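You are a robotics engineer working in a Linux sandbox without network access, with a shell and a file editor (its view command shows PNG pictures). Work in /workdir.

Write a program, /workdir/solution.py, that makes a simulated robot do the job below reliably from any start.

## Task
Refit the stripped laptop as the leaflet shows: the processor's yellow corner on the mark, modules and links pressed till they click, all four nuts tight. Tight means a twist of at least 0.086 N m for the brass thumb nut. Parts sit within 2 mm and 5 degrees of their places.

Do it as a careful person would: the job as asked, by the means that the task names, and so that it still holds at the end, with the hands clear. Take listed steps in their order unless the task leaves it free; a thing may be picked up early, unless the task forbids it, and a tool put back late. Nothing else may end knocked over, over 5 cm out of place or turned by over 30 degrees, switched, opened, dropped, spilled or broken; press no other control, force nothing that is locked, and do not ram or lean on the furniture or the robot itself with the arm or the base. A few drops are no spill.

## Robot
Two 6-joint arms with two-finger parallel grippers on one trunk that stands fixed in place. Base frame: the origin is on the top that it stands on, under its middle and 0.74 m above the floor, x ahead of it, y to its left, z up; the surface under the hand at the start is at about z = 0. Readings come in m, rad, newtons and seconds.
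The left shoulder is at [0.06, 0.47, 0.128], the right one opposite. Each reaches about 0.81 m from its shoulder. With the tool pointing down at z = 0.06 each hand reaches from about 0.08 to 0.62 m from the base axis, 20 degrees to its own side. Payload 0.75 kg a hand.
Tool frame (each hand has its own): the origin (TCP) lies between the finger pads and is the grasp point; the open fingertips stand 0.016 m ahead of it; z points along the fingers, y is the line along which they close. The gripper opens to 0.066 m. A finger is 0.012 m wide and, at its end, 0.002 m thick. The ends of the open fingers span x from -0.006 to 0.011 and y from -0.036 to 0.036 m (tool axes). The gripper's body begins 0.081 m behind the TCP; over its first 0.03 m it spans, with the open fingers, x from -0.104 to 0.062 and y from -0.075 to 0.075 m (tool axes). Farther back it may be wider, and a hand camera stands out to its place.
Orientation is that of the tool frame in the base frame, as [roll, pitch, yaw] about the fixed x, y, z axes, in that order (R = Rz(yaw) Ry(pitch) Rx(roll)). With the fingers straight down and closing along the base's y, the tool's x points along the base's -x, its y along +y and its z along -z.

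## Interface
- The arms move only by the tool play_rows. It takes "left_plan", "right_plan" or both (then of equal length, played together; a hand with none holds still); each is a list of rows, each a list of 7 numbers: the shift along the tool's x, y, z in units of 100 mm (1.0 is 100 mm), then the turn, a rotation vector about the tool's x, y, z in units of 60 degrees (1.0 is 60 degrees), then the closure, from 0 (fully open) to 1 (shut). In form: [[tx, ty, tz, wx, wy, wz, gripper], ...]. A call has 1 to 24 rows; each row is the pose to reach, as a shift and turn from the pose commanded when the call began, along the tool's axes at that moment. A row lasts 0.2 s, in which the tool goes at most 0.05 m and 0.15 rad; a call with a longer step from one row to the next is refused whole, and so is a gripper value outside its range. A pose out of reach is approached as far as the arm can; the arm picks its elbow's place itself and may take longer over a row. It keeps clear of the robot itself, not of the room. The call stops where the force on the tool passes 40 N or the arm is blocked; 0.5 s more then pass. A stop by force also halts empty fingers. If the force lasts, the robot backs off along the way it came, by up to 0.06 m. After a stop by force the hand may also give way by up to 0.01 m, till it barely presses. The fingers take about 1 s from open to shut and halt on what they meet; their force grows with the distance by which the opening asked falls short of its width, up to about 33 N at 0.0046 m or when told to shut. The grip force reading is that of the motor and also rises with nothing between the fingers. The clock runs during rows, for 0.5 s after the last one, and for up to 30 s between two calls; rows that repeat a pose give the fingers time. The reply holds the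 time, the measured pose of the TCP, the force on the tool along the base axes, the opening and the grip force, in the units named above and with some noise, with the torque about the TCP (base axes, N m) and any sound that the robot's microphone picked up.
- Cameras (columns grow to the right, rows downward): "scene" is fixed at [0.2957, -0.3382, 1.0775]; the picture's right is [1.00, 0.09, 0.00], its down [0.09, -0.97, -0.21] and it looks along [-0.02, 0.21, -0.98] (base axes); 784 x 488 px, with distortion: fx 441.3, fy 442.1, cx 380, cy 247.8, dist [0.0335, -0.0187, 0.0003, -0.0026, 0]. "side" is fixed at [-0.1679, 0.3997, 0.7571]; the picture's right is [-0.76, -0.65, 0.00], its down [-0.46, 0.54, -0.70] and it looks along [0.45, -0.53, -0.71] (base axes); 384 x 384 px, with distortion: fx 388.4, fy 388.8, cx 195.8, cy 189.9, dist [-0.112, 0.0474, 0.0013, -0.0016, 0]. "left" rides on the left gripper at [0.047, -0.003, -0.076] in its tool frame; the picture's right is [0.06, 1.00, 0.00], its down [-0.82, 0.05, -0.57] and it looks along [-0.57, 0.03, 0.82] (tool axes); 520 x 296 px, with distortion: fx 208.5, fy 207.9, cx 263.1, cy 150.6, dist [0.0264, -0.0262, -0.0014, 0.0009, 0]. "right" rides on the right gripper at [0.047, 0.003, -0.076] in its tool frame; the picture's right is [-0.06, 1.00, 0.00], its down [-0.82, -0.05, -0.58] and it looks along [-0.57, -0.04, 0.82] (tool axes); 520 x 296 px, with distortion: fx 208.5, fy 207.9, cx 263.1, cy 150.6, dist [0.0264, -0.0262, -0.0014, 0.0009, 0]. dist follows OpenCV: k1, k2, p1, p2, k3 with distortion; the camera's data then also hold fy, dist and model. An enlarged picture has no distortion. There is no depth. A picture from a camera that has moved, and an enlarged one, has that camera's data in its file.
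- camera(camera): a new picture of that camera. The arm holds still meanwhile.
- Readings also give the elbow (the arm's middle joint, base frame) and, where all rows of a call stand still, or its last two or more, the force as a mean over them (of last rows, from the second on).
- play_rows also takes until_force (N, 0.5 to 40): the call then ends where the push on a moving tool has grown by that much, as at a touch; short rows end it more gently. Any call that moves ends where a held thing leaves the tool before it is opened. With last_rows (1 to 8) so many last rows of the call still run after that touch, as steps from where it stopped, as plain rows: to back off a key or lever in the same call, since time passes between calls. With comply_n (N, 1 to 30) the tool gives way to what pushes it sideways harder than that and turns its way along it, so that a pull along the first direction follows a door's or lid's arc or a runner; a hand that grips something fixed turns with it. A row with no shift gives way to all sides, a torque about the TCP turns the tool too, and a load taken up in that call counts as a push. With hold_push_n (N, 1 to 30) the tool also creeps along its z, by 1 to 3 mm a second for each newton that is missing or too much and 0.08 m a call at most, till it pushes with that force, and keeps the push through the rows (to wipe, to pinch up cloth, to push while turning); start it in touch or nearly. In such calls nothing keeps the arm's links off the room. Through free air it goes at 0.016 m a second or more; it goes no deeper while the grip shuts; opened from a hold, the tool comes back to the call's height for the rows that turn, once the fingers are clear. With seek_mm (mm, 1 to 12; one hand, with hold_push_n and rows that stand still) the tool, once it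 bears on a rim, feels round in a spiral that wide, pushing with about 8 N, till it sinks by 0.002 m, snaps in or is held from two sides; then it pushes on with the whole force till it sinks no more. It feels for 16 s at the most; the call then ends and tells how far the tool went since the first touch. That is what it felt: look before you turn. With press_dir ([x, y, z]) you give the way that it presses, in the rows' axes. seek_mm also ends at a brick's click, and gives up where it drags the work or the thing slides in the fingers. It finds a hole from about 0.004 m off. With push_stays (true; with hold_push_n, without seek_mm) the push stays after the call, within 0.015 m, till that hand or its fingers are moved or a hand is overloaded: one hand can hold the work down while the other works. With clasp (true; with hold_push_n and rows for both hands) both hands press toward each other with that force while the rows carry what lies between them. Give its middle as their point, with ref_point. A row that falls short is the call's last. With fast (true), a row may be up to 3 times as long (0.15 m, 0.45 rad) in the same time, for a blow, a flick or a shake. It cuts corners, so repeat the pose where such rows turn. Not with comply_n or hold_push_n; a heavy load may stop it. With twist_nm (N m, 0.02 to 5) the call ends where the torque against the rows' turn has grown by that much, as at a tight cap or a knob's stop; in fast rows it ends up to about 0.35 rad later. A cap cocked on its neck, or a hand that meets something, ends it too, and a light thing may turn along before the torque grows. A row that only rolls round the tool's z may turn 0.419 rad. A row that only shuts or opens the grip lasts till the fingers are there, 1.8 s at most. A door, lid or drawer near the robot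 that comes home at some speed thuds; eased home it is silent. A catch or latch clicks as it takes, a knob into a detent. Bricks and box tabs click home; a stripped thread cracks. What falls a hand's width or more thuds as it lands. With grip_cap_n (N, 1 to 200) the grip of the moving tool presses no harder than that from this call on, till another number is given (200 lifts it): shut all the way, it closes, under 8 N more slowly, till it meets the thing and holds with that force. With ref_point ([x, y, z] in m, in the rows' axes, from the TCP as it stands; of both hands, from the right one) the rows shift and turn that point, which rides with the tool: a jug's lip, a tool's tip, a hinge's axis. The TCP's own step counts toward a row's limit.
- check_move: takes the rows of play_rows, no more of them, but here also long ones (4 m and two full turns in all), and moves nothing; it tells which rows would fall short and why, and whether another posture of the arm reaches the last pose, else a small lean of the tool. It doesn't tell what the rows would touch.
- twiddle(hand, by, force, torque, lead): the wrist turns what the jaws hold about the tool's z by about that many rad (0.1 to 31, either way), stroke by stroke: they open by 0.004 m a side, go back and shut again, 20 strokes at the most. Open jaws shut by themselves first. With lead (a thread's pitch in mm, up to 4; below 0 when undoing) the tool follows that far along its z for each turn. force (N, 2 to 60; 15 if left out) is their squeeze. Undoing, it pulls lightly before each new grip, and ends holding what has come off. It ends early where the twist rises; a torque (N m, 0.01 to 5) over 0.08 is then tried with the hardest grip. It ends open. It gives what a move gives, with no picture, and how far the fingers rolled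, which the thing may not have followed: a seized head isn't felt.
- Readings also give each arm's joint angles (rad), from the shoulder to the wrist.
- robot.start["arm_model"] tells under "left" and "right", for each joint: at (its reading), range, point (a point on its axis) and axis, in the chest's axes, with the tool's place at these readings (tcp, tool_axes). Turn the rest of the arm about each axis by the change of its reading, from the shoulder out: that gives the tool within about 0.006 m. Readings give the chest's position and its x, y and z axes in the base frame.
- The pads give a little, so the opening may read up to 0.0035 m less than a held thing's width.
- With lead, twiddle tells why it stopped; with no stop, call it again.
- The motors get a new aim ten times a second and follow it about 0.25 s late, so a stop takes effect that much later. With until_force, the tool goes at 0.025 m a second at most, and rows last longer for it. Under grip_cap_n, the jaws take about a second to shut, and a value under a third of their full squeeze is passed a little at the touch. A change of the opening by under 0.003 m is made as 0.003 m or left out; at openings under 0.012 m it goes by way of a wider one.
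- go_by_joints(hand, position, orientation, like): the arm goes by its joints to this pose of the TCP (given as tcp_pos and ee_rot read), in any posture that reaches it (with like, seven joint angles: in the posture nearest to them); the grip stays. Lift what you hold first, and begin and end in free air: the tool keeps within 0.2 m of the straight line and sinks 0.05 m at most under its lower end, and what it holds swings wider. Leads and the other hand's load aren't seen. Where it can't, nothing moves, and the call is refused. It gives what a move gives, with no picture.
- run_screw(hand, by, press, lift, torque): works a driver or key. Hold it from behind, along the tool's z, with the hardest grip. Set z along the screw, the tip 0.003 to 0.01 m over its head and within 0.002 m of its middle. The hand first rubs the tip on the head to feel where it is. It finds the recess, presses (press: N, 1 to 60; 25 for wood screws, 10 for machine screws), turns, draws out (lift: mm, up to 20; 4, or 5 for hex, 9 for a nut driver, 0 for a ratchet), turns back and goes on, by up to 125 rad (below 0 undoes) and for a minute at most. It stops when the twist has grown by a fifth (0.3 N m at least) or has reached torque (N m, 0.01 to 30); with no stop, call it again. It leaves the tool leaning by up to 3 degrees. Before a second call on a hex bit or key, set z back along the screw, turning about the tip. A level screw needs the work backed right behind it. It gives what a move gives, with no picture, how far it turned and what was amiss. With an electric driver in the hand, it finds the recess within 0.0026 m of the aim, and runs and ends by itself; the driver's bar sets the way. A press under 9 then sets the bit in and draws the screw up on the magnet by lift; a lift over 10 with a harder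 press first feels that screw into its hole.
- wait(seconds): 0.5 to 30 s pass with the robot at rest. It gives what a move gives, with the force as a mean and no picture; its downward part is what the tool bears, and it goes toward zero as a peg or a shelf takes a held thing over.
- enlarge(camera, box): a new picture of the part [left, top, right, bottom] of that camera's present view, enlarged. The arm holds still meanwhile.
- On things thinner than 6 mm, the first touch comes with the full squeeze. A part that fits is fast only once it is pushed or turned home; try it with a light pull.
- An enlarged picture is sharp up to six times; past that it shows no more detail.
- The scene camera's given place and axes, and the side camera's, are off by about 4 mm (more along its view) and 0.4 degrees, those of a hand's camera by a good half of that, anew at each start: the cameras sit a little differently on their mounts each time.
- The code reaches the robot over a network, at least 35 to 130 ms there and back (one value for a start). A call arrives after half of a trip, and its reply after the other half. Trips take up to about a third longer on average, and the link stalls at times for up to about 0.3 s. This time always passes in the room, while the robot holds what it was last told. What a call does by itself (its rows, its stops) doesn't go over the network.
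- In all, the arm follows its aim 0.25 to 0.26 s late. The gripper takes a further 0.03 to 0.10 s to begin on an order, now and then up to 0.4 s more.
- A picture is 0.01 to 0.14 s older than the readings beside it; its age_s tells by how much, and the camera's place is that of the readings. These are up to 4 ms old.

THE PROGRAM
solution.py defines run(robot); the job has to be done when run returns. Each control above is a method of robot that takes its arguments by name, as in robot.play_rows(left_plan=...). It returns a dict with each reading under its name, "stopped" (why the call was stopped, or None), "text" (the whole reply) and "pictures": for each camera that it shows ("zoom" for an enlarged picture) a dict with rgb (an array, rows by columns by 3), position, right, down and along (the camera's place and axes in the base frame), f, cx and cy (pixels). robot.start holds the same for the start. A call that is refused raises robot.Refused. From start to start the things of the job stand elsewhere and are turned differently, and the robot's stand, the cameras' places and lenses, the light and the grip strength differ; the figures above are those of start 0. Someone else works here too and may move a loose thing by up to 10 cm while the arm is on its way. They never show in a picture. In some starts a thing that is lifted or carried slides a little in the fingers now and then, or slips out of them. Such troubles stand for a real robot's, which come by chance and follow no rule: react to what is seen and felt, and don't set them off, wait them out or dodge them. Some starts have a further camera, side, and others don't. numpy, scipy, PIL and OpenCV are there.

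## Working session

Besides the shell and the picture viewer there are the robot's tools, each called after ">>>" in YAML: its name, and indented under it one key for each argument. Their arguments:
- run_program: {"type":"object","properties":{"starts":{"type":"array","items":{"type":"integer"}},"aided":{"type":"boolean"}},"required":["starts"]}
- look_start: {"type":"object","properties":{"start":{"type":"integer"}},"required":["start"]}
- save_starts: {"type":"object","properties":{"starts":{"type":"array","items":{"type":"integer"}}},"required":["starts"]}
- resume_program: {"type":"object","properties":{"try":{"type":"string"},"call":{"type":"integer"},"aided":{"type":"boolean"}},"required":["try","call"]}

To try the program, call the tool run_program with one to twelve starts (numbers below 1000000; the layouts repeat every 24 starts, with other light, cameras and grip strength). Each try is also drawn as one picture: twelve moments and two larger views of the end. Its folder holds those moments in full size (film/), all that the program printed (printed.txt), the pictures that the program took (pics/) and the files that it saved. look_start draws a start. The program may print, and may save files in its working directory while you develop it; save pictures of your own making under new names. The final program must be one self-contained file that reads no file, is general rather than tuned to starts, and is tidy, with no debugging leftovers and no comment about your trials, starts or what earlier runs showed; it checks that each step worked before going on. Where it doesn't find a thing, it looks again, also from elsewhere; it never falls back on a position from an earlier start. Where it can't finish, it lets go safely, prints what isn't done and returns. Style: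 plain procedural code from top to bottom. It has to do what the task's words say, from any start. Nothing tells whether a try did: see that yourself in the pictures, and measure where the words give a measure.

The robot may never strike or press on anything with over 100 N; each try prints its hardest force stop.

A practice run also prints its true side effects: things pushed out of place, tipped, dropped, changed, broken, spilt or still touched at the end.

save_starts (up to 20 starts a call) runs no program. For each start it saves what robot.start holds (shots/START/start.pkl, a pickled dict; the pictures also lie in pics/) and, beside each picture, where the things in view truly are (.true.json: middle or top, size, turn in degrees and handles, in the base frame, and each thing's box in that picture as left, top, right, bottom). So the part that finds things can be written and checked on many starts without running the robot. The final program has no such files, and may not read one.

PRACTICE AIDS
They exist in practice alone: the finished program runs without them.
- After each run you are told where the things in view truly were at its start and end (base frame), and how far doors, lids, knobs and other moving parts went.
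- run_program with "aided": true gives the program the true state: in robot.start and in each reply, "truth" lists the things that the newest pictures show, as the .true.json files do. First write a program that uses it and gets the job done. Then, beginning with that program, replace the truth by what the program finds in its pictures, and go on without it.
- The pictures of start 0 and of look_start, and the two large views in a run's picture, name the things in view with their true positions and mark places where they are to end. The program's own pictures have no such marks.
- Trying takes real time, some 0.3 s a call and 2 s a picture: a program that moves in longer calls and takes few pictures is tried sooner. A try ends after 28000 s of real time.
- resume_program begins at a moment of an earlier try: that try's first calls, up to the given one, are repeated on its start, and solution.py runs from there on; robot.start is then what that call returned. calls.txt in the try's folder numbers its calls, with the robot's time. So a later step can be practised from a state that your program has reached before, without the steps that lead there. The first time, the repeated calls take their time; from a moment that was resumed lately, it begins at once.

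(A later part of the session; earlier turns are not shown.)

```bash
cd /workdir && awk '/===== red link/,/===== yellow/' runs/025_start8/log.txt | grep -v -E "travel|lifted|REPLY check|learn" | cut -c1-230 | sed -n 5,24p; echo; awk '/===== radio/,/===== drive/' runs/025_start6/log.txt | grep -v -E "travel|lifted|REPLY check|learn" | cut -c1-230 | sed -n 5,22p;  echo; awk '/===== yellow/,/END/' runs/025_start0/log.txt | grep -v -E "travel|lifted|REPLY check|learn" | cut -c1-170 | sed -n 2,40p
```

```text
1983   2709   spot -> True
1986   2709   plan red link [358.4 -13.6 6.1 h-27.1 t0.1] right lean 10 cost 3.2 final False open 41 hold [ 3.1  0.  19.4] goal [65.0 -70.0 30.0 h135.0 t0.0] 8s
1989   2723    match redlink [358.6 -14.4 6.4 h-27.2 t0.3] s0.62 d [ 0.5 -0.6  0.3][-0.   0.3 -0.1] d252_redlink
1990   2725    opening 41.0 -> 40.8 grip 0.1
1997   2731    steer True 7 off [ 0.2 -0.1 -0.3] rot [0.  0.1 0.1] F [0.6 0.2 1.6]
1998   2732    lower 1 off [-0.2  0.1  0.2] rot [0.  0.1 0.1] F [ 1.5 -0.1  2.4]
1999   2733    opening 0.0 -> 24.0 grip 32.8
2000   2735   take -> True
2004   2741    match redlink [66.3 -70.7 46.8 h135.2 t1.0] s0.75 d [-1.2 -0.2  0.3][-0.7  0.7 -0.1] d254_redlink
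2010   2748    steer True 6 off [ 0.2 -0.1  0.1] rot [-0.1  0.1  0.1] F [-0.1  1.1  1.4]
2012   2750    lower 2 off [ 0.   0.1 -1.2] rot [-0.1 -0.   0.1] F [1.2 0.2 5.5]
2012   2750   put -> True
2014   2752   opening 37.0 -> 36.8 grip 0.0
2016   2754   plan red link [64.9 -70.0 28.8 h134.8 t0.0] right lean 10 cost 0.2 final True open 38 hold [ 0.   3.1 18.7] goal [-0.0 -29.0 22.6 h0.0 t0.0] 0s
2019   2761    opening 66.0 -> 65.6 grip 0.1
2020   2761    recognise redlink [65.3 -70.2 28.9 h134.9 t0.0] s0.65 d [-0.4 -0.1  0.1][ 0.  -0.   0.1] d255_rredlink
2020   2761   spot -> True
2021   2761   plan red link [65.3 -70.2 28.9 h134.9 t0.0] right lean 10 cost 0.0 final True open 38 hold [ 0.   3.1 18.7] goal [-0.0 -29.0 22.6 h0.0 t0.0] 0s
2023   2764    match redlink [65.3 -70.1 28.7 h134.7 t0.8] s0.71 d [ 0.1 -0.1 -0.2][-0.8 -0.1 -0.2] d256_redlink
2024   2765    opening 38.0 -> 37.6 grip 0.1

 891   1241   spot -> True
 892   1241   plan radio card [-329.8 -36.0 14.8 h0.1 t0.1] left lean 10 cost 2.8 final False open 37 hold [-0.9  0.  18.3] goal [-65.0 -70.0 17.0 h135.0 t0.0] 4s
 894   1248    match radiocard [-329.8 -36.0 14.9 h0.2 t0.3] s0.72 d [0. 0. 0.][0.3 0.1 0. ] d103_radiocard
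 895   1250    opening 36.9 -> 37.1 grip 0.1
 902   1256    steer True 7 off [-0.7 -0.1 -0.4] rot [0.2 0.3 0. ] F [-1.6 -0.3  0.8]
 903   1256    lower 1 off [-0.6 -0.6  0.1] rot [ 0.1  0.2 -0. ] F [0.  0.5 2.4]
 904   1258    opening 0.0 -> 19.8 grip 32.6
 905   1260   take -> True
 909   1266    match radiocard [-65.8 -67.2 32.9 h135.0 t0.3] s0.81 d [ 1.2 -0.   0.2][0.2 0.  0.2] d105_radiocard
 914   1271    steer True 5 off [-0.8 -0.7  0.8] rot [0.1 0.3 0. ] F [-0.9 -0.9  1.7]
 916   1273    lower 2 off [0.4 0.2 0.3] rot [ 0.1 -0.1  0.1] F [-0.1  1.3  7.8]
 916   1273   put -> True
 918   1276   opening 32.9 -> 32.6 grip 0.0
 921   1277   plan radio card [-65.1 -69.6 17.3 h134.9 t0.0] right lean 10 cost 0.2 final True open 37 hold [-0.9  0.  18.3] goal [120.0 -31.0 22.6 h0.0 t0.0] 0s
 923   1283     park left
 926   1289    opening 66.0 -> 65.9 grip 0.1
 927   1289    recognise radiocard [-66.1 -68.8 16.9 h134.3 t0.0] s0.76 d [ 1.2  0.1 -0.4][ 0.   0.  -0.6] d106_rradiocard
 927   1289   spot -> True

1971   2570   plan yellow link [368.2 -114.5 2.0 h-174.0 t16.9] right lean 20 cost 9.1 final True open 35 hold [-0.  -3.9 20.5] goal [96.0 10.0 22.6 h0.0 t0.0] 10s
1974   2589    opening 66.0 -> 66.0 grip 0.1
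1975   2589    recognise yellowlink [364.3 -113.9 7.3 h5.0 t3.0] s0.59 d [ 2.3 -0.3  6.2][-23.9   6.3 177.7] d222_ryellowlink
1975   2589   spot -> True
1983   2589   plan yellow link [364.3 -113.9 7.3 h5.0 t3.0] right lean 10 cost 1.5 final True open 44 hold [ 0.   3.1 18.7] goal [96.0 10.0 22.6 h0.0 t0.0] 1s
1986   2594    match yellowlink [364.1 -114.0 8.1 h5.1 t3.5] s0.67 d [-0.2 -0.1  0.7][-0.4 -0.4  0.1] d223_yellowlink
1987   2596    opening 44.0 -> 43.9 grip 0.0
1994   2602    steer True 7 off [-0.1  0.1  0.2] rot [-0.1  0.2 -0.1] F [ 1.1 -0.7  3.5]
1995   2602    lower 1 off [ 0.9 -0.  -0.3] rot [-0.2  0.1 -0.1] F [1.6 0.3 1.9]
1996   2604    opening 0.0 -> 26.9 grip 32.4
1997   2606   take -> True
2001   2609    match yellowlink [95.9 13.1 42.2 h0.5 t2.0] s0.62 d [-0.   0.8 -0.1][ 1.8 -0.4  0.8] d225_yellowlink
2008   2616    steer True 7 off [-0.2  0.5  0.5] rot [ 0.2  0.  -0.1] F [0.6 0.7 1.6]
2011   2618    lower 3 off [-0.1  0.1  0.5] rot [-0.1 -0.4  0. ] F [0.8 0.7 7.5]
2011   2618   put -> True
2013   2621   opening 36.0 -> 35.8 grip 0.2
2015   2624    opening 66.0 -> 65.8 grip 0.0
2017   2624    match yellowlink [95.7 10.0 23.4 h0.2 t3.8] s0.76 d [-0.3 -0.   0.8][-3.7 -0.5  0.2] d227_yellowlink
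2017   2624    match yellowlink [95.7 10.1 23.3 h0.3 t3.4] s0.74 d [-0.1  0.2  0.1][-3.7 -0.7  0.3] d228_yellowlink
2017   2624   inspect -> False
2018   2624   plan yellow link [95.7 10.0 23.4 h0.2 t3.8] right lean 10 cost 0.2 final True open 30 hold [-3.1  0.  18.7] goal [96.0 10.0 22.6 h0.0 t0.0] 0s
2021   2631    opening 66.0 -> 65.8 grip 0.1
2022   2631    recognise yellowlink [94.9 9.0 21.7 h0.6 t8.6] s0.66 d [-0.9 -0.9 -1.7][-4.3  3.4  0.5] d229_ryellowlink
2022   2631   spot -> True
2023   2631   plan yellow link [94.9 9.0 21.7 h0.6 t8.6] right lean 10 cost 0.0 final True open 30 hold [-3.1  0.  18.7] goal [96.0 10.0 22.6 h0.0 t0.0] 0s
2025   2634    match yellowlink [94.4 8.7 22.1 h0.2 t8.5] s0.55 d [-0.5 -0.3  0.4][ 0.1 -0.1 -0.3] d230_yellowlink
2026   2636    opening 30.0 -> 29.8 grip 0.2
2033   2642    steer True 7 off [-0.   1.   0.3] rot [-0.1  0.1  0.1] F [0.4 0.7 2.4]
2034   2643    lower 1 off [-0.4  0.6 -0.8] rot [ 0.  -0.1 -0.2] F [-0.6  0.6  0.9]
2035   2644    opening 0.0 -> 18.7 grip 32.9
2036   2646    opening 30.0 -> 29.8 grip 0.1
2037   2647   take -> False
2038   2647   plan yellow link [94.4 8.7 22.1 h0.2 t8.5] right lean 10 cost 0.0 final True open 30 hold [-3.1  0.  18.7] goal [96.0 10.0 22.6 h0.0 t0.0] 0s
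2040   2650    opening 66.0 -> 65.8 grip 0.0
2041   2650    recognise yellowlink [94.2 9.2 18.8 h0.2 t0.0] s0.63 d [-0.1  1.  -3.3][ 8.  -2.8  0. ] d231_ryellowlink
2041   2650   spot -> True
2042   2650   plan yellow link [94.2 9.2 18.8 h0.2 t0.0] right lean 10 cost 0.0 final True open 30 hold [-3.1  0.  18.7] goal [96.0 10.0 22.6 h0.0 t0.0] 0s
2044   2653    match yellowlink [95.7 10.2 23.1 h0.3 t0.6] s0.68 d [1.6 1.  4.4][-0.  -0.6  0. ] d232_yellowlink
2045   2655    opening 30.0 -> 29.8 grip 0.0
```

```bash
cd /workdir; wc -l src/*; cat src/a_vision.py src/b_models.py
```

```text
  334 src/a_vision.py
  181 src/b_models.py
  212 src/c_arm.py
  161 src/d_seeing.py
  216 src/e_planning.py
  115 src/f_finding.py
  348 src/g_job.py
 1567 total
from contextlib import suppress

import cv2
import numpy as np
from scipy import fft
from scipy.spatial.transform import Rotation

MM = 0.001
DEG = np.pi / 180


# ------------------------------------------------------------------ poses

def pose(place=(0, 0, 0), turn=(0, 0, 0)):
    """A 4 x 4 pose from a place and a rotation vector or matrix."""
    out = np.eye(4)
    turn = np.asarray(turn, float)
    out[:3, :3] = turn if turn.ndim == 2 else cv2.Rodrigues(turn)[0]
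    out[:3, 3] = place
    return out


def inverse(a):
    return pose(-a[:3, :3].T @ a[:3, 3], a[:3, :3].T)


def carry(a, points):
    return np.asarray(points, float) @ a[:3, :3].T + a[:3, 3]


def turn_of(a):
    return Rotation.from_matrix(a[:3, :3]).as_rotvec()


def gap(a, b):
    """Shift and turn that lead from pose a to pose b, in a's axes."""
    between = inverse(a) @ b
    return np.r_[between[:3, 3], turn_of(between)]


def heading(a):
    return np.arctan2(a[1, 0] - a[0, 1], a[0, 0] + a[1, 1])


def tilt_of(a):
    return np.arccos(np.clip(a[2, 2], -1, 1))


def norm(v):
    return float(np.linalg.norm(v))


# ------------------------------------------------------------------ shapes

def box(u, v, wide, deep, corner=0.0):
    """Outline of a rectangle, with round corners if asked."""
    arc = np.linspace(0, np.pi / 2, 4) if corner else np.zeros(1)
    points = []
    for k, (a, b) in enumerate([(1, 1), (-1, 1), (-1, -1), (1, -1)]):
        middle = np.array([u + a * (wide / 2 - corner), v + b * (deep / 2 - corner)])
        points += [middle + corner * np.array([np.cos(t), np.sin(t)]) for t in arc + k * np.pi / 2]
    return np.array(points)


def disc(u, v, radius, deep=None, start=0, end=360):
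    """Outline of a circle or ellipse, or a stretch of it."""
    t = np.radians(np.arange(start, min(end + 1, start + 360), 7.5))
    return np.c_[u + radius * np.cos(t), v + (deep or radius) * np.sin(t)]


def shape(prisms, spacing=1.0, ground=(135, 140, 150, 1)):
    """A model from (outline, foot, top, colour) prisms in mm, with points spaced along its edges.

    A colour with a fourth number is that of a shiny face or an unknown ground, which may look like anything."""
    walls, samples, colours = [], [], []
    for k, (outline, foot, top, colour) in enumerate(sorted(prisms, key=lambda p: p[2])):
        ring = np.pad(np.r_[outline, outline[:1]], [(0, 0), (0, 3 - len(outline[0]))]).astype(float)
        run = np.r_[0, np.cumsum(np.linalg.norm(np.diff(ring, axis=0), axis=1))]
        count = max(6, round(run[-1] / spacing))
        along = (np.arange(count) + 0.5) * run[-1] / count
        side = np.searchsorted(run, along) - 1
        way = (ring[side + 1] - ring[side]) / (run[side + 1] - run[side])[:, None]
        spot = ring[side] + way * (along - run[side])[:, None]
        for level, face in [(top, 2 * k)] + [(foot, 2 * k + 1)] * int(top > foot):
            samples.append(np.c_[(spot + [0, 0, level]) * MM, way, np.full((count, 2), [face, (top - foot) * MM])])
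        cuts = np.unique(np.r_[run[:-1], np.arange(0, run[-1] - 1, 20.0)])
        fine = np.array([np.interp(cuts, run, axis) for axis in ring.T]).T
        onward = np.roll(fine, -1, axis=0)
        walls.append(np.stack([fine + [0, 0, top], onward + [0, 0, top], onward + [0, 0, foot], fine + [0, 0, foot]], 1))
        colours += [colour, [0.55 * c for c in colour]]
    colours.append(ground)
    samples, ends, walls = np.vstack(samples), np.cumsum([len(wall) for wall in walls]), np.vstack(walls) * MM
    return {"walls": walls, "runs": list(zip(np.r_[0, ends[:-1]], ends)), "low": walls.min(axis=(0, 1)),
            "high": walls.max(axis=(0, 1)), "points": samples[:, :3], "ways": samples[:, 3:6],
            "faces": samples[:, 6].astype(int), "drops": samples[:, 7:], "colours": np.array([c[:3] for c in colours], float),
            "shiny": np.array([len(c) > 3 for c in colours])}


# ------------------------------------------------------------------ pictures

def as_view(picture):
    """A picture without distortion, with its camera's pose."""
    axes = np.array([picture["right"], picture["down"], picture["along"]], float).T
    return {"rgb": np.asarray(picture["rgb"], np.float32), "f": float(picture["f"]),
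            "centre": np.array([picture["cx"], picture["cy"]], float) - 0.5,
            "pose": pose(picture["position"], Rotation.from_matrix(axes).as_matrix())}


def shrunk(view, times):
    if times <= 1:
        return view
    rgb = view["rgb"][:view["rgb"].shape[0] // times * times, :view["rgb"].shape[1] // times * times]
    rgb = cv2.resize(rgb, None, fx=1 / times, fy=1 / times, interpolation=cv2.INTER_AREA)
    return dict(view, rgb=rgb, f=view["f"] / times, centre=(view["centre"] + 0.5) / times - 0.5)


def pixels(view, seen):
    """Pixels of points given in the camera's frame."""
    return seen[..., :2] / np.maximum(seen[..., 2:], 0.004) * view["f"] + view["centre"]


def project(view, points):
    return pixels(view, carry(inverse(view["pose"]), points))


def sample(image, where, outside=0):
    where = np.asarray(where, np.float32)
    return cv2.remap(image, where[..., 0], where[..., 1], cv2.INTER_LINEAR, borderValue=outside)


def fill(canvas, outlines, value):
    cv2.fillPoly(canvas, (outlines * 16 + 0.5).astype(np.int32), value, shift=4)


def paint(view, model, place, canvas=None, value=None):
    """Which face of the model each pixel shows (-1: none); with value, its silhouette in that value."""
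    if canvas is None:
        canvas = np.full(view["rgb"].shape[:2], -1, np.int16)
    seen = carry(inverse(view["pose"]) @ place, model["walls"])
    walls = np.clip(pixels(view, seen), -8000, 8000)
    along, drop = walls[:, 1] - walls[:, 0], walls[:, 3] - walls[:, 0]
    facing = along[:, 0] * drop[:, 1] > along[:, 1] * drop[:, 0]
    shown = (seen[:, 0, 2] > 0.004) & (walls.max(axis=1) > -200).all(axis=1)
    for k, (first, last) in enumerate(model["runs"]):
        if shown[first:last].any():
            if facing[first:last].any():
                fill(canvas, walls[first:last][facing[first:last]], 2 * k + 1 if value is None else value)
            fill(canvas, walls[None, first:last, 0], 2 * k if value is None else value)
    return canvas


def hidden_pixels(view, covers):
    """Where the fingers, or the given (model, pose) pairs, are in the way."""
    hidden = np.zeros(view["rgb"].shape[:2], np.int16)
    for other, other_place in covers:
        paint(view, other, other_place, hidden, 1)
    for points in view.get("blind", ()):
        fill(hidden, cv2.convexHull(pixels(view, points).astype(np.float32))[None, :, 0], 1)
    return cv2.dilate(hidden, np.ones((7, 7), np.uint8)) > 0


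def visible_edges(view, model, place, covers):
    """The model's edge points that the view should show, with the faces on both sides of each."""
    faces = paint(view, model, place)
    faces[hidden_pixels(view, covers)] = -2
    seen_from = inverse(view["pose"]) @ place
    seen = carry(seen_from, model["points"])
    spot = pixels(view, seen)
    way = pixels(view, seen + 1e-4 * model["ways"] @ seen_from[:3, :3].T) - spot
    out = np.c_[-way[:, 1], way[:, 0]] / (np.linalg.norm(way, axis=1, keepdims=True) + 1e-12)
    keep = np.flatnonzero((seen[:, 2] > 0.02) & (spot > 4).all(axis=1)
                          & (spot < np.array(faces.shape[::-1]) - 5).all(axis=1))

    def face_at(offset):
        at = np.round(spot[keep] + offset * out[keep]).astype(int)
        return faces[at[:, 1], at[:, 0]]

    own = model["faces"][keep]
    top = own - own % 2
    wall = np.einsum("mi,mi->m", pixels(view, seen - model["drops"] * seen_from[:3, 2]) - spot, out)[keep]
    inner, outer, beyond = face_at(-1.7), face_at(1.7), face_at(3.0)
    good = np.where(own == top, (wall < 0.3) | (wall > 3), wall >= 0.3) & ((inner == own) | (inner == top))
    good &= (outer != own) & (outer != top) & (outer != -2) & (beyond != -2)
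    return keep[good], spot[keep[good]], out[keep[good]], inner[good], outer[good]


def edge_matches(view, model, place, covers, reach):
    """For each visible edge point: where across the edge the picture has steps, and how well each suits."""
    index, spot, out, inner, outer = visible_edges(view, model, place, covers)
    colours = np.log(model["colours"] + 12)
    step = colours[inner] - colours[outer]
    size = np.linalg.norm(step, axis=1)
    known = ~model["shiny"][inner] & ~model["shiny"][outer]
    use = np.flatnonzero(~known | (size > 0.3))
    use = use[np.linspace(0, len(use) - 1, min(len(use), 900)).astype(int)]
    if len(use) < 6:
        return None
    index, spot, out, inner, outer, step, size, known = [a[use] for a in (index, spot, out, inner, outer, step, size, known)]
    offsets = np.arange(-reach - 2, reach + 2.1, 0.5)
    line = spot[:, None] + offsets[None, :, None] * out[:, None]
    aside = np.c_[-out[:, 1], out[:, 0]][:, None]
    profile = sum(sample(view["rgb"], line + k * aside) for k in (-1, 0, 1)) / 3
    inside = ((line >= 0) & (line <= np.array(view["rgb"].shape[1::-1]) - 1)).all(axis=2)
    slope = np.linalg.norm(profile[:, 1:-3] + profile[:, :-4] - profile[:, 3:-1] - profile[:, 4:], axis=2)
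    before, here, after = slope[:, 1:-3], slope[:, 2:-2], slope[:, 3:-1]
    peak = (here > before) & (here >= after) & inside[:, :-8] & inside[:, 8:]
    shift = offsets[4:-4] + 0.25 * (after - before) / np.maximum(2 * here - before - after, 1e-6) * peak
    found = np.log(profile[:, :-8] + 12) - np.log(profile[:, 8:] + 12)
    strength = np.linalg.norm(found, axis=2)
    agree = np.einsum("mlc,mc->ml", found, step / (size[:, None] + 1e-9)) / (strength + 1e-9)
    wanted = np.where(known, np.clip(0.45 * size, 0.15, 1.0), 0.35)[:, None]
    suits = np.clip(strength / wanted - 0.25, 0, 1) * np.where(known[:, None], np.clip(agree, 0, 1) ** 3, 0.8) * peak
    weight = np.where(inner % 2 == 1, 0.3, np.where(outer == inner + 1, 0.5, 1.0))
    return {"view": view, "index": index, "points": model["points"][index], "spot": spot, "out": out,
            "shift": shift, "suits": suits, "weight": weight}


def edge_terms(match, place, spread):
    """Residuals in pixels, their weights and their derivatives by a shift and turn in the model's axes."""
    view = match["view"]
    seen_from = inverse(view["pose"]) @ place
    seen = carry(seen_from, match["points"])
    moved = np.einsum("mi,mi->m", pixels(view, seen) - match["spot"], match["out"])
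    off = match["shift"] - moved[:, None]
    score = match["suits"] / (1 + (off / spread) ** 2) ** 2
    best = (np.arange(len(off)), score.argmax(axis=1))
    pull = np.c_[match["out"], -np.einsum("mi,mi->m", match["out"], seen[:, :2]) / seen[:, 2]] * view["f"] / seen[:, 2:]
    pull = pull @ seen_from[:3, :3]
    return off[best], score[best] * match["weight"], np.c_[pull, np.cross(match["points"], pull)]


def fit(views, model, guess, doubt, search, covers=(), prior=None):
    """Fit the model's edges to the views.

    doubt: how far the pose may be from prior (else from guess), as shifts and turns in the model's axes,
    or as their covariance.
    search: how far (m) an edge may lie from where the guess puts it.
    Returns the pose, the share of the edges that were found, and the pose's information matrix."""
    place, prior = guess, guess if prior is None else prior
    stiffness = np.linalg.inv(doubt if np.ndim(doubt) == 2 else np.diag(np.square(doubt)))
    share, knowledge = 0.0, np.zeros((6, 6))
    for reach_m in [search / 2.2 ** k for k in range(4) if search / 2.2 ** k > 0.5 * MM] + [0.0, 0.0]:
        matches = []
        for view in views:
            distance = max(0.08, min(view["pose"][2, 3] / 0.8, norm(view["pose"][:3, 3] - place[:3, 3])))
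            reach = max(2.5, reach_m * view["f"] / distance)
            times = int(np.ceil(reach / 9))
            match = edge_matches(shrunk(view, times), model, place, covers, np.ceil(reach / times))
            if match:
                matches.append((match, reach / times))
        if not matches:
            return guess, 0.0, np.zeros((6, 6))
        for narrowing in (1.0, 0.7, 0.5, 0.35, 0.25, 0.25):
            knowledge, drive, hits, total = np.zeros((6, 6)), np.zeros(6), 0.0, 0.0
            for match, reach in matches:
                spread = max(0.8, reach * narrowing)
                off, weight, slope = edge_terms(match, place, spread)
                hits += (np.minimum(2 * weight, match["weight"])).sum()
                total += match["weight"].sum()
                weight = weight / spread ** 2 * min(1.0, 300 / len(off))
                knowledge += slope.T @ (slope * weight[:, None])
                drive += slope.T @ (off * weight)
            change = np.linalg.solve(knowledge + stiffness, drive + stiffness @ gap(place, prior))
            place = place @ pose(change[:3], change[3:])
            share = hits / (total + 10)
    return place, share, knowledge


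def plan_view(view, middle, reach, grain):
    """The view as seen on the level plane through middle, up to reach (x, y) from it, at grain metres a pixel."""
    half = np.ceil(np.asarray(reach) / grain).astype(int)
    eye = view["pose"][:3, 3]
    plan = {"pose": pose(eye, np.diag([1.0, -1.0, -1.0])), "f": (eye[2] - middle[2]) / grain,
            "centre": half + (eye[:2] - middle[:2]) * [1, -1] / grain}
    columns, rows = np.meshgrid(np.arange(-half[0], half[0] + 1), np.arange(-half[1], half[1] + 1))
    plan["ground"] = middle + np.stack([columns, -rows, 0 * rows], axis=-1) * grain
    source = shrunk(view, int(grain * view["f"] / norm(eye - middle)))
    where = project(source, plan["ground"])
    plan["rgb"] = sample(source["rgb"], where)
    plan["shown"] = ((where > 0) & (where < np.array(source["rgb"].shape[1::-1]) - 1)).all(axis=2)
    return plan


def tints(rgb):
    """Two hue channels and a weak brightness channel."""
    red, green, blue = np.moveaxis(np.log(np.asarray(rgb, np.float32) + 15), -1, 0)
    return np.stack([red - green, blue - green, (red + green + blue) * 0.17], axis=-1)


def ridges(rgb):
    """The direction of edges as a doubled angle, with a strength that saturates."""
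    logs = np.log(rgb + 15)
    across, down = cv2.Sobel(logs, -1, 1, 0, scale=1 / 4), cv2.Sobel(logs, -1, 0, 1, scale=1 / 4)
    doubled = np.stack([(across ** 2 - down ** 2).sum(axis=2), 2 * (across * down).sum(axis=2)], axis=-1)
    return doubled / (np.linalg.norm(doubled, axis=2, keepdims=True) + 0.12)


def likely_places(view, model, rest, reach, turns, count, fineness):
    """Poses near rest, turned about the vertical, at which the view looks like the model; the likeliest first."""
    size = model["high"] - model["low"]
    grain = max(norm(size[:2]) / fineness, 0.7 * MM)
    corners = carry(pose(turn=rest[:3, :3]), [model["low"], model["high"]])
    middle = rest[:3, 3] + [0, 0, corners[:, 2].max()]
    half = int(0.5 * (norm(size) + 2 * norm((model["high"] + model["low"])[:2] / 2)) / grain) + 2
    plan = plan_view(view, middle, np.asarray(reach) * np.ones(2) + half * grain, grain)
    if not plan["shown"].any():
        return []
    shown = cv2.erode(plan["shown"].astype(np.uint8), np.ones((3, 3), np.uint8))[..., None]
    tint, padded = tints(plan["rgb"]), [fft.next_fast_len(length, True) for length in shown.shape[:2]]
    spectrum = fft.rfft2(np.dstack([ridges(plan["rgb"]) * shown, tint, (tint ** 2).sum(axis=2)]), padded, (0, 1))
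    offset = plan["centre"] - np.array(shown.shape[1::-1]) // 2 + half
    stamp = {"pose": plan["pose"], "f": plan["f"] * 2, "centre": offset * 2 + 0.5, "rgb": np.zeros((4 * half + 2,) * 2)}
    palette = model["colours"].astype(np.float32)
    best, best_turn = -9.0, 0.0
    for turn in turns:
        faces = paint(stamp, model, pose(rest[:3, 3], Rotation.from_rotvec([0, 0, turn]).as_matrix() @ rest[:3, :3]))
        rgb = cv2.resize(palette[faces], None, fx=0.5, fy=0.5, interpolation=cv2.INTER_AREA)
        body = cv2.resize((faces >= 0).astype(np.float32), None, fx=0.5, fy=0.5, interpolation=cv2.INTER_AREA) ** 4
        body = (body / body.sum())[..., None]
        outline, wanted = ridges(rgb), tints(rgb)
        template = np.dstack([outline / np.linalg.norm(outline, axis=2).sum(), -2 * wanted * body, body])
        product = np.add.reduceat(spectrum * fft.rfft2(template, padded, (0, 1)).conj(), [0, 2], axis=2)
        sums = fft.irfft2(product, padded, (0, 1))[:len(shown) - 2 * half, :shown.shape[1] - 2 * half]
        score = sums[..., 0] - 0.8 * np.sqrt(np.maximum(sums[..., 1] + (wanted ** 2 * body).sum(), 0) + 0.03)
        best, best_turn = np.maximum(score, best), np.where(score > best, turn, best_turn)
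    best[shown[half:-half, half:-half, 0] == 0] = -9.0
    places = []
    while len(places) < count and best.max() > -0.3:
        row, column = np.unravel_index(best.argmax(), best.shape)
        turn = Rotation.from_rotvec([0, 0, best_turn[row, column]]).as_matrix()
        at = np.r_[plan["ground"][row + half, column + half, :2], rest[2, 3]]
        places.append((pose(at, turn @ rest[:3, :3]), float(best.max())))
        cv2.circle(best, (int(column), int(row)), max(2, int(0.7 * size[:2].min() / grain)), -9.0, -1)
    return places


# ------------------------------------------------------------------ what the things look like
# Lengths are in mm. u runs to the right and v away from the reader of the leaflet; a part's foot is at height 0.

GREY, DARK, BLACK, WHITE = (115, 116, 124), (58, 60, 64), (30, 30, 33), (200, 198, 195)
GREEN, RED, BLUE, YELLOW, COPPER = (38, 86, 62), (180, 52, 50), (45, 90, 160), (200, 165, 40), (145, 78, 38)
STEEL, BRASS = (140, 140, 150, 1), (180, 140, 50, 1)
FLOOR, BOARD, RIM, SOCKET, BOSS, NUT_FOOT, STUD_TIP = 17.0, 19.5, 21.9, 22.6, 26.6, 29.8, 36.6
SINK_STUDS, BATTERY_STUDS = [(33, 46), (-33, 46)], [(101, -70), (-101, -70)]


def decal(outline, height, colour, layer=1):
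    return outline, height + 0.02 * layer, height + 0.02 * layer, colour


def ear(u, v, radius, hole, foot, top, colour):
    return [(disc(u, v, radius), foot, top, colour), decal(disc(u, v, hole), top, STEEL)]


def socket(outline, foot, colour):
    return [(outline, foot, SOCKET, BLACK), decal(outline, SOCKET, colour)]


def mat_prisms():
    return [(box(0, 46, 860, 330, 8), 0, 8, WHITE)]


def laptop_prisms():
    outer, inner = box(0, 0, 329.8, 227.8, 8.5), box(0, 0, 324.1, 222.1, 5.8)
    board = [(84, 110), (-84, 110), (-84, 30), (-161, 30), (-161, -38), (-12, -38), (-12, -31), (96, -31), (96, 30),
             (84, 30)]
    prisms = [(outer, FLOOR, FLOOR, GREY), (np.r_[outer, outer[:1], inner[:1], inner[::-1]], FLOOR, RIM, DARK),
              (np.array(board), FLOOR, BOARD, GREEN), *socket(box(0, -23, 22, 12), BOARD, RED),
              *socket(box(89, 10, 12, 14), BOARD, YELLOW), *socket(box(120, -31, 30, 22), FLOOR, WHITE),
              *socket(box(0, 62, 37.5, 37.5), BOARD, WHITE)]
    for side in (-1, 1):
        prisms += [decal(disc(120 * side, 66, 27), FLOOR, DARK), decal(box(138 * side, -76, 34, 58, 3), FLOOR, DARK),
                   *socket(box(40 * side, 11, 68, 30), BOARD, WHITE), *socket(box(-119, 19 * side - 4, 78, 22), BOARD, WHITE)]
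        prisms += [(box(u * side, 44, 7.8, 7.8, 1), BOARD, 22.4, (85, 85, 88)) for u in (54, 66)]
    for u, v in SINK_STUDS + BATTERY_STUDS:
        prisms += [(disc(u, v, 4), BOARD if v > 0 else FLOOR, BOSS, STEEL), (disc(u, v, 1.8), BOSS, 35.0, STEEL)]
    return prisms


def laptop_shape(prisms):
    """The laptop's model, without the inner edge of its rim: that is lost in a shadow whose border looks like it."""
    model = shape(prisms, 1.5, (150, 155, 160))
    u, v, height = np.abs(model["points"].T) / MM
    keep = ~np.isclose(height, RIM) | (u > 162.5) | (v > 111.5)
    return dict(model, **{key: model[key][keep] for key in ("points", "ways", "faces", "drops")})


def speaker_prisms(side, mark):
    return [(box(0, 0, 33.7, 57.5, 2.6), 0, 12, DARK), decal(box(0, 26.5, 26, 2.8), 12, mark),
            decal(disc(0, -11.2, 14.6), 12, (85, 87, 82)), decal(disc(0, -11.2, 11.5), 12, (35, 35, 38, 1), 2),
            decal(disc(0, 16, 12.5, 8.8), 12, (35, 35, 38, 1)),
            *ear(8 * side, 33, 4.6, 2, 0, 3.1, mark), *ear(-21 * side, -24, 4.6, 2, 0, 3.1, mark)]


def fan_prisms():
    return [(np.r_[[(28, 31), (-28, 31)], disc(0, 0, 28, start=180)], 0, 12, STEEL), decal(disc(0, 0, 20), 12, BLACK),
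            *ear(27, -22, 5, 2, 0, 3.1, (42, 42, 45)), *ear(-27, -22, 5, 2, 0, 3.1, (42, 42, 45))]


def port_prisms():
    return [(box(0, 0, 58, 34, 1.5), 0, 2.6, (85, 48, 135)), (box(-24, 0, 9, 14), 2.6, 5.4, YELLOW),
            (box(19, 9, 19.8, 14.3), 2.6, 9.8, STEEL), (box(19, -9, 19.8, 14.3), 2.6, 9.8, STEEL),
            *ear(13, 21, 4.8, 2, 0, 2.62, BRASS), *ear(-19, -21, 4.8, 2, 0, 2.62, BRASS)]


def processor_prisms():
    corner = np.array([(0, 0), (7.4, 0), (0, 7.4)])
    return [(box(0, 0, 37.6, 37.6), 0, 1.3, GREEN), (box(0, 0, 29.9, 29.9, 2.5), 1.3, 4.3, STEEL),
            decal(corner - 18.4, 1.3, YELLOW), decal(corner - 14.05, 4.3, YELLOW)]


def sink_prisms():
    u = np.r_[22, np.linspace(32, 98, 13), 146]
    t = np.clip((u - 32) / 66, 0, 1)
    middle, slope = np.c_[u, 4 + 38 * t * t * (3 - 2 * t)], 38 * 6 * t * (1 - t) / 66
    aside = 4.5 * np.c_[-slope, np.ones(len(u))] / np.hypot(slope, 1)[:, None]
    pipe = np.r_[middle - aside, (middle + aside)[::-1]]
    prisms = [(box(0, 0, 44, 44, 2.8), 9.9, 12.3, COPPER), (box(0, 4, 43.6, 19.5, 2), 12.3, 18.6, (40, 41, 44)),
              (pipe, 12.3, 15.8, COPPER), ((pipe * [-1, 1])[::-1], 12.3, 15.8, COPPER)]
    for side in (-1, 1):
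        prisms += [(box(119.5 * side, 42.5, 47.5, 9.6), 0, 12.2, BLACK), (box(25 * side, -16, 6, 8), 9.9, 12.35, STEEL),
                   *ear(33 * side, -16, 6.5, 2.4, 9.9, 12.4, STEEL)]
    return prisms


def radio_prisms():
    return [(box(0, 0, 30, 22), 0, 1.2, GREEN), decal(box(13, 0, 3.4, 18.7), 1.2, BRASS),
            (box(-2.2, 0, 23.9, 20.9, 1.2), 1.2, 4.9, WHITE), decal(box(-2.2, -3.9, 7.9, 7.9), 4.9, (100, 100, 100))]


def drive_prisms():
    return [(box(0, 0, 78, 22), 0, 1.2, (38, 38, 40)), decal(box(37, 0, 3.3, 18.8), 1.2, BRASS),
            (box(-3, 0, 69.3, 22), 1.2, 8, (160, 92, 35)), decal(box(-3, 0, 44.1, 7.1), 8, WHITE)]


def memory_prisms():
    return [(box(0, 0, 68, 30), 0, 1.2, BLUE), decal(box(0, 13, 63, 3.4), 1.2, (130, 120, 110, 1)),
            (box(0, -2.3, 65.5, 24.8, 0.5), 1.2, 5.1, BLUE), decal(box(0, -2, 46, 11.1), 5.1, WHITE)]


def battery_prisms():
    prisms = [(box(0, 0, 183.2, 51.4, 1.8), 0, 13, (52, 52, 55)), decal(box(0, 0, 150.5, 40.3), 13, (175, 175, 172)),
              (box(0, 32, 22, 10), 1.6, 5.5, RED)]
    for side in (-1, 1):
        prisms += [(box(94.5 * side, 0, 7, 9.8), 10.1, 12.9, (52, 52, 55)),
                   *ear(101 * side, 0, 6.5, 2.4, 10.1, 12.95, (52, 52, 55))]
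    return prisms


def link_prisms(wide, deep, colour, letter, ink):
    """A link, with the letter O of its print, which tells its ends apart."""
    u, v, radius = letter
    return [(box(0, 0, wide, deep, 1.4), 0, 8, colour), decal(disc(u, v, radius), 8, ink),
            decal(disc(u, v, radius - 0.82), 8, colour, 2)]


def nut_prisms():
    return [(disc(0, 0, 7.5), 0, 9, BRASS), decal(disc(0, 0, 2.3), 9, (50, 45, 35))]


def fingertips(opening):
    """The outline of the fingers as the hand camera sees it, before a brighter ground, in the tool's frame."""
    right = np.array([(15.0, 20.4, -24), (7.1, 2.5, 16), (7.5, 0, 16), (-2.7, 0, 16), (-17.3, 4.1, -24), (-10, 30, -24)])
    right = right + [0, opening / MM / 2, 0]
    return shape([(box(0, 0, 2000, 2000) @ np.eye(2, 3) + [0, 0, 100], -0.01, -0.01, GREY), (right, 0, 0, BLACK),
                  (right[::-1] * [1, -1, 1], 0, 0, BLACK)], 0.4)


# Points in the tool's frame: what a finger hides from the hand camera, its tip, and the gripper's body.
FINGER_BULK = [MM * np.array([(-2.9, -0.2, 16.2), (7.8, -0.2, 16.2), (7.6, 2.7, 16.2), (-17.5, 3.7, -24), (15.5, 21, -24)]),
               MM * np.array([(-17.5, 3.7, -24), (10, 10, -6), (7, 48, -8), (-2, 68, -14), (-36, 110, -62), (-33, 2, -60)])]
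FINGERTIP = MM * np.array([(x + spread * up, y + 0.45 * up * (y > 0), 16 - up) for up in (0, 6, 14)
                           for x, spread in ((-2.7, -0.36), (2.5, 0), (7.5, 0.2)) for y in (0, 2.2)])
GRIPPER_BODY = MM * np.array([(-104, 30, -95), (-104, -30, -95), (-104, 30, -135), (-104, -30, -135), (20, 75, -81),
                              (20, -75, -81), (-20, 75, -81), (-20, -75, -81), (64, 20, -76), (64, -20, -76),
                              (64, 0, -110), (0, 0, 16)])


def kind_of(prisms, seats, grips, entry, alike=(180,), pivot=(0, 0, 0), clicks=False):
    """seats: (u, v, height) in the laptop. entry: how far above its seat the part meets its pins or guides.
    grips: (u, v, lowest and highest height of the fingertips, whether they close along u, width).
    alike: the turns about pivot after which it looks much the same."""
    return {"prisms": prisms, "model": shape(prisms, 0.6), "sole": shape([(prisms[0][0], 0, 0, GREY)], 50),
            "seats": seats, "grips": grips, "entry": entry * MM,
            "alike": np.radians(alike), "pivot": np.multiply(pivot, MM), "clicks": clicks}


def all_kinds():
    speaker_grips = [(0, v, 4, 8, True, 33.7) for v in (0, -8, 10)]
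    kinds = {
        "blue speaker": kind_of(speaker_prisms(-1, BLUE), [(-138, -76, FLOOR)], speaker_grips + [(4, 0, 6, 8, False, 57.5)], 8.3),
        "red speaker": kind_of(speaker_prisms(1, RED), [(138, -76, FLOOR)], speaker_grips + [(-4, 0, 6, 8, False, 57.5)], 8.3),
        "fan": kind_of(fan_prisms(), [(-120, 66, FLOOR), (120, 66, FLOOR)],
                       [(0, 6, 4, 8, True, 56), (0, 1.5, 6, 8, False, 59)], 8.3, (90, 180, 270)),
        "port board": kind_of(port_prisms(), [(129, 10, FLOOR)], [(24, 0, 3.8, 6, False, 32.3)], 8.3),
        "processor": kind_of(processor_prisms(), [(0, 62, SOCKET)],
                             [(0, 0, 2.3, 2.5, along_u, 29.9) for along_u in (True, False)], 3, (90, 180, 270)),
        "heat sink": kind_of(sink_prisms(), [(0, 62, FLOOR)], [(0, 4, 13.8, 15, False, 19.5)], 10, ()),
        "radio card": kind_of(radio_prisms(), [(120, -31, SOCKET)], [(-4, 0, 2.1, 2.4, False, 20.9)], 3,
                              pivot=(-2.2, 0, 0), clicks=True),
        "drive": kind_of(drive_prisms(), [(-119, 15, SOCKET), (-119, -23, SOCKET)],
                         [(u, 0, 2.5, 4.5, False, 22) for u in (-2, -15, 12)], 3, pivot=(-3, 0, 0), clicks=True),
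        "memory module": kind_of(memory_prisms(), [(-40, 11, SOCKET), (40, 11, SOCKET)],
                                 [(u, -2.3, 2.3, 2.6, False, 24.8) for u in (0, -14, 14)], 3, pivot=(0, -2.2, 0), clicks=True),
        "battery": kind_of(battery_prisms(), [(0, -70, FLOOR)], [(0, 0, 7, 9, False, 51.4)], 10),
        "red link": kind_of(link_prisms(22, 25, RED, (0, -4.2, 1.8), WHITE), [(0, -29, SOCKET)],
                            [(0, 0, 2.5, 4.5, True, 22), (0, 0, 2.5, 4.5, False, 25)], 3, (90, 180, 270), clicks=True),
        "yellow link": kind_of(link_prisms(28, 14, YELLOW, (-4.2, 0, 2.2), BLACK), [(96, 10, SOCKET)],
                               [(0, 0, 2.5, 4.5, False, 14), (0, 0, 2.5, 4.5, True, 28)], 3, clicks=True),
        "nut": kind_of(nut_prisms(), [(u, v, STUD_TIP) for u, v in SINK_STUDS + BATTERY_STUDS],
                       [(0, 0, 3, 5.5, False, 15)], 0, ()),
        "toppled nut": kind_of([decal(box(0, 0, 9, 15), 7.5, BRASS)], [], [(0, 0, 3.5, 5.5, False, 15)], 0, (90,))}
    for name, kind in kinds.items():
        kind.update(name=name.replace("toppled ", ""), round=name == "nut", toppled=name == "toppled nut")
    return kinds
```

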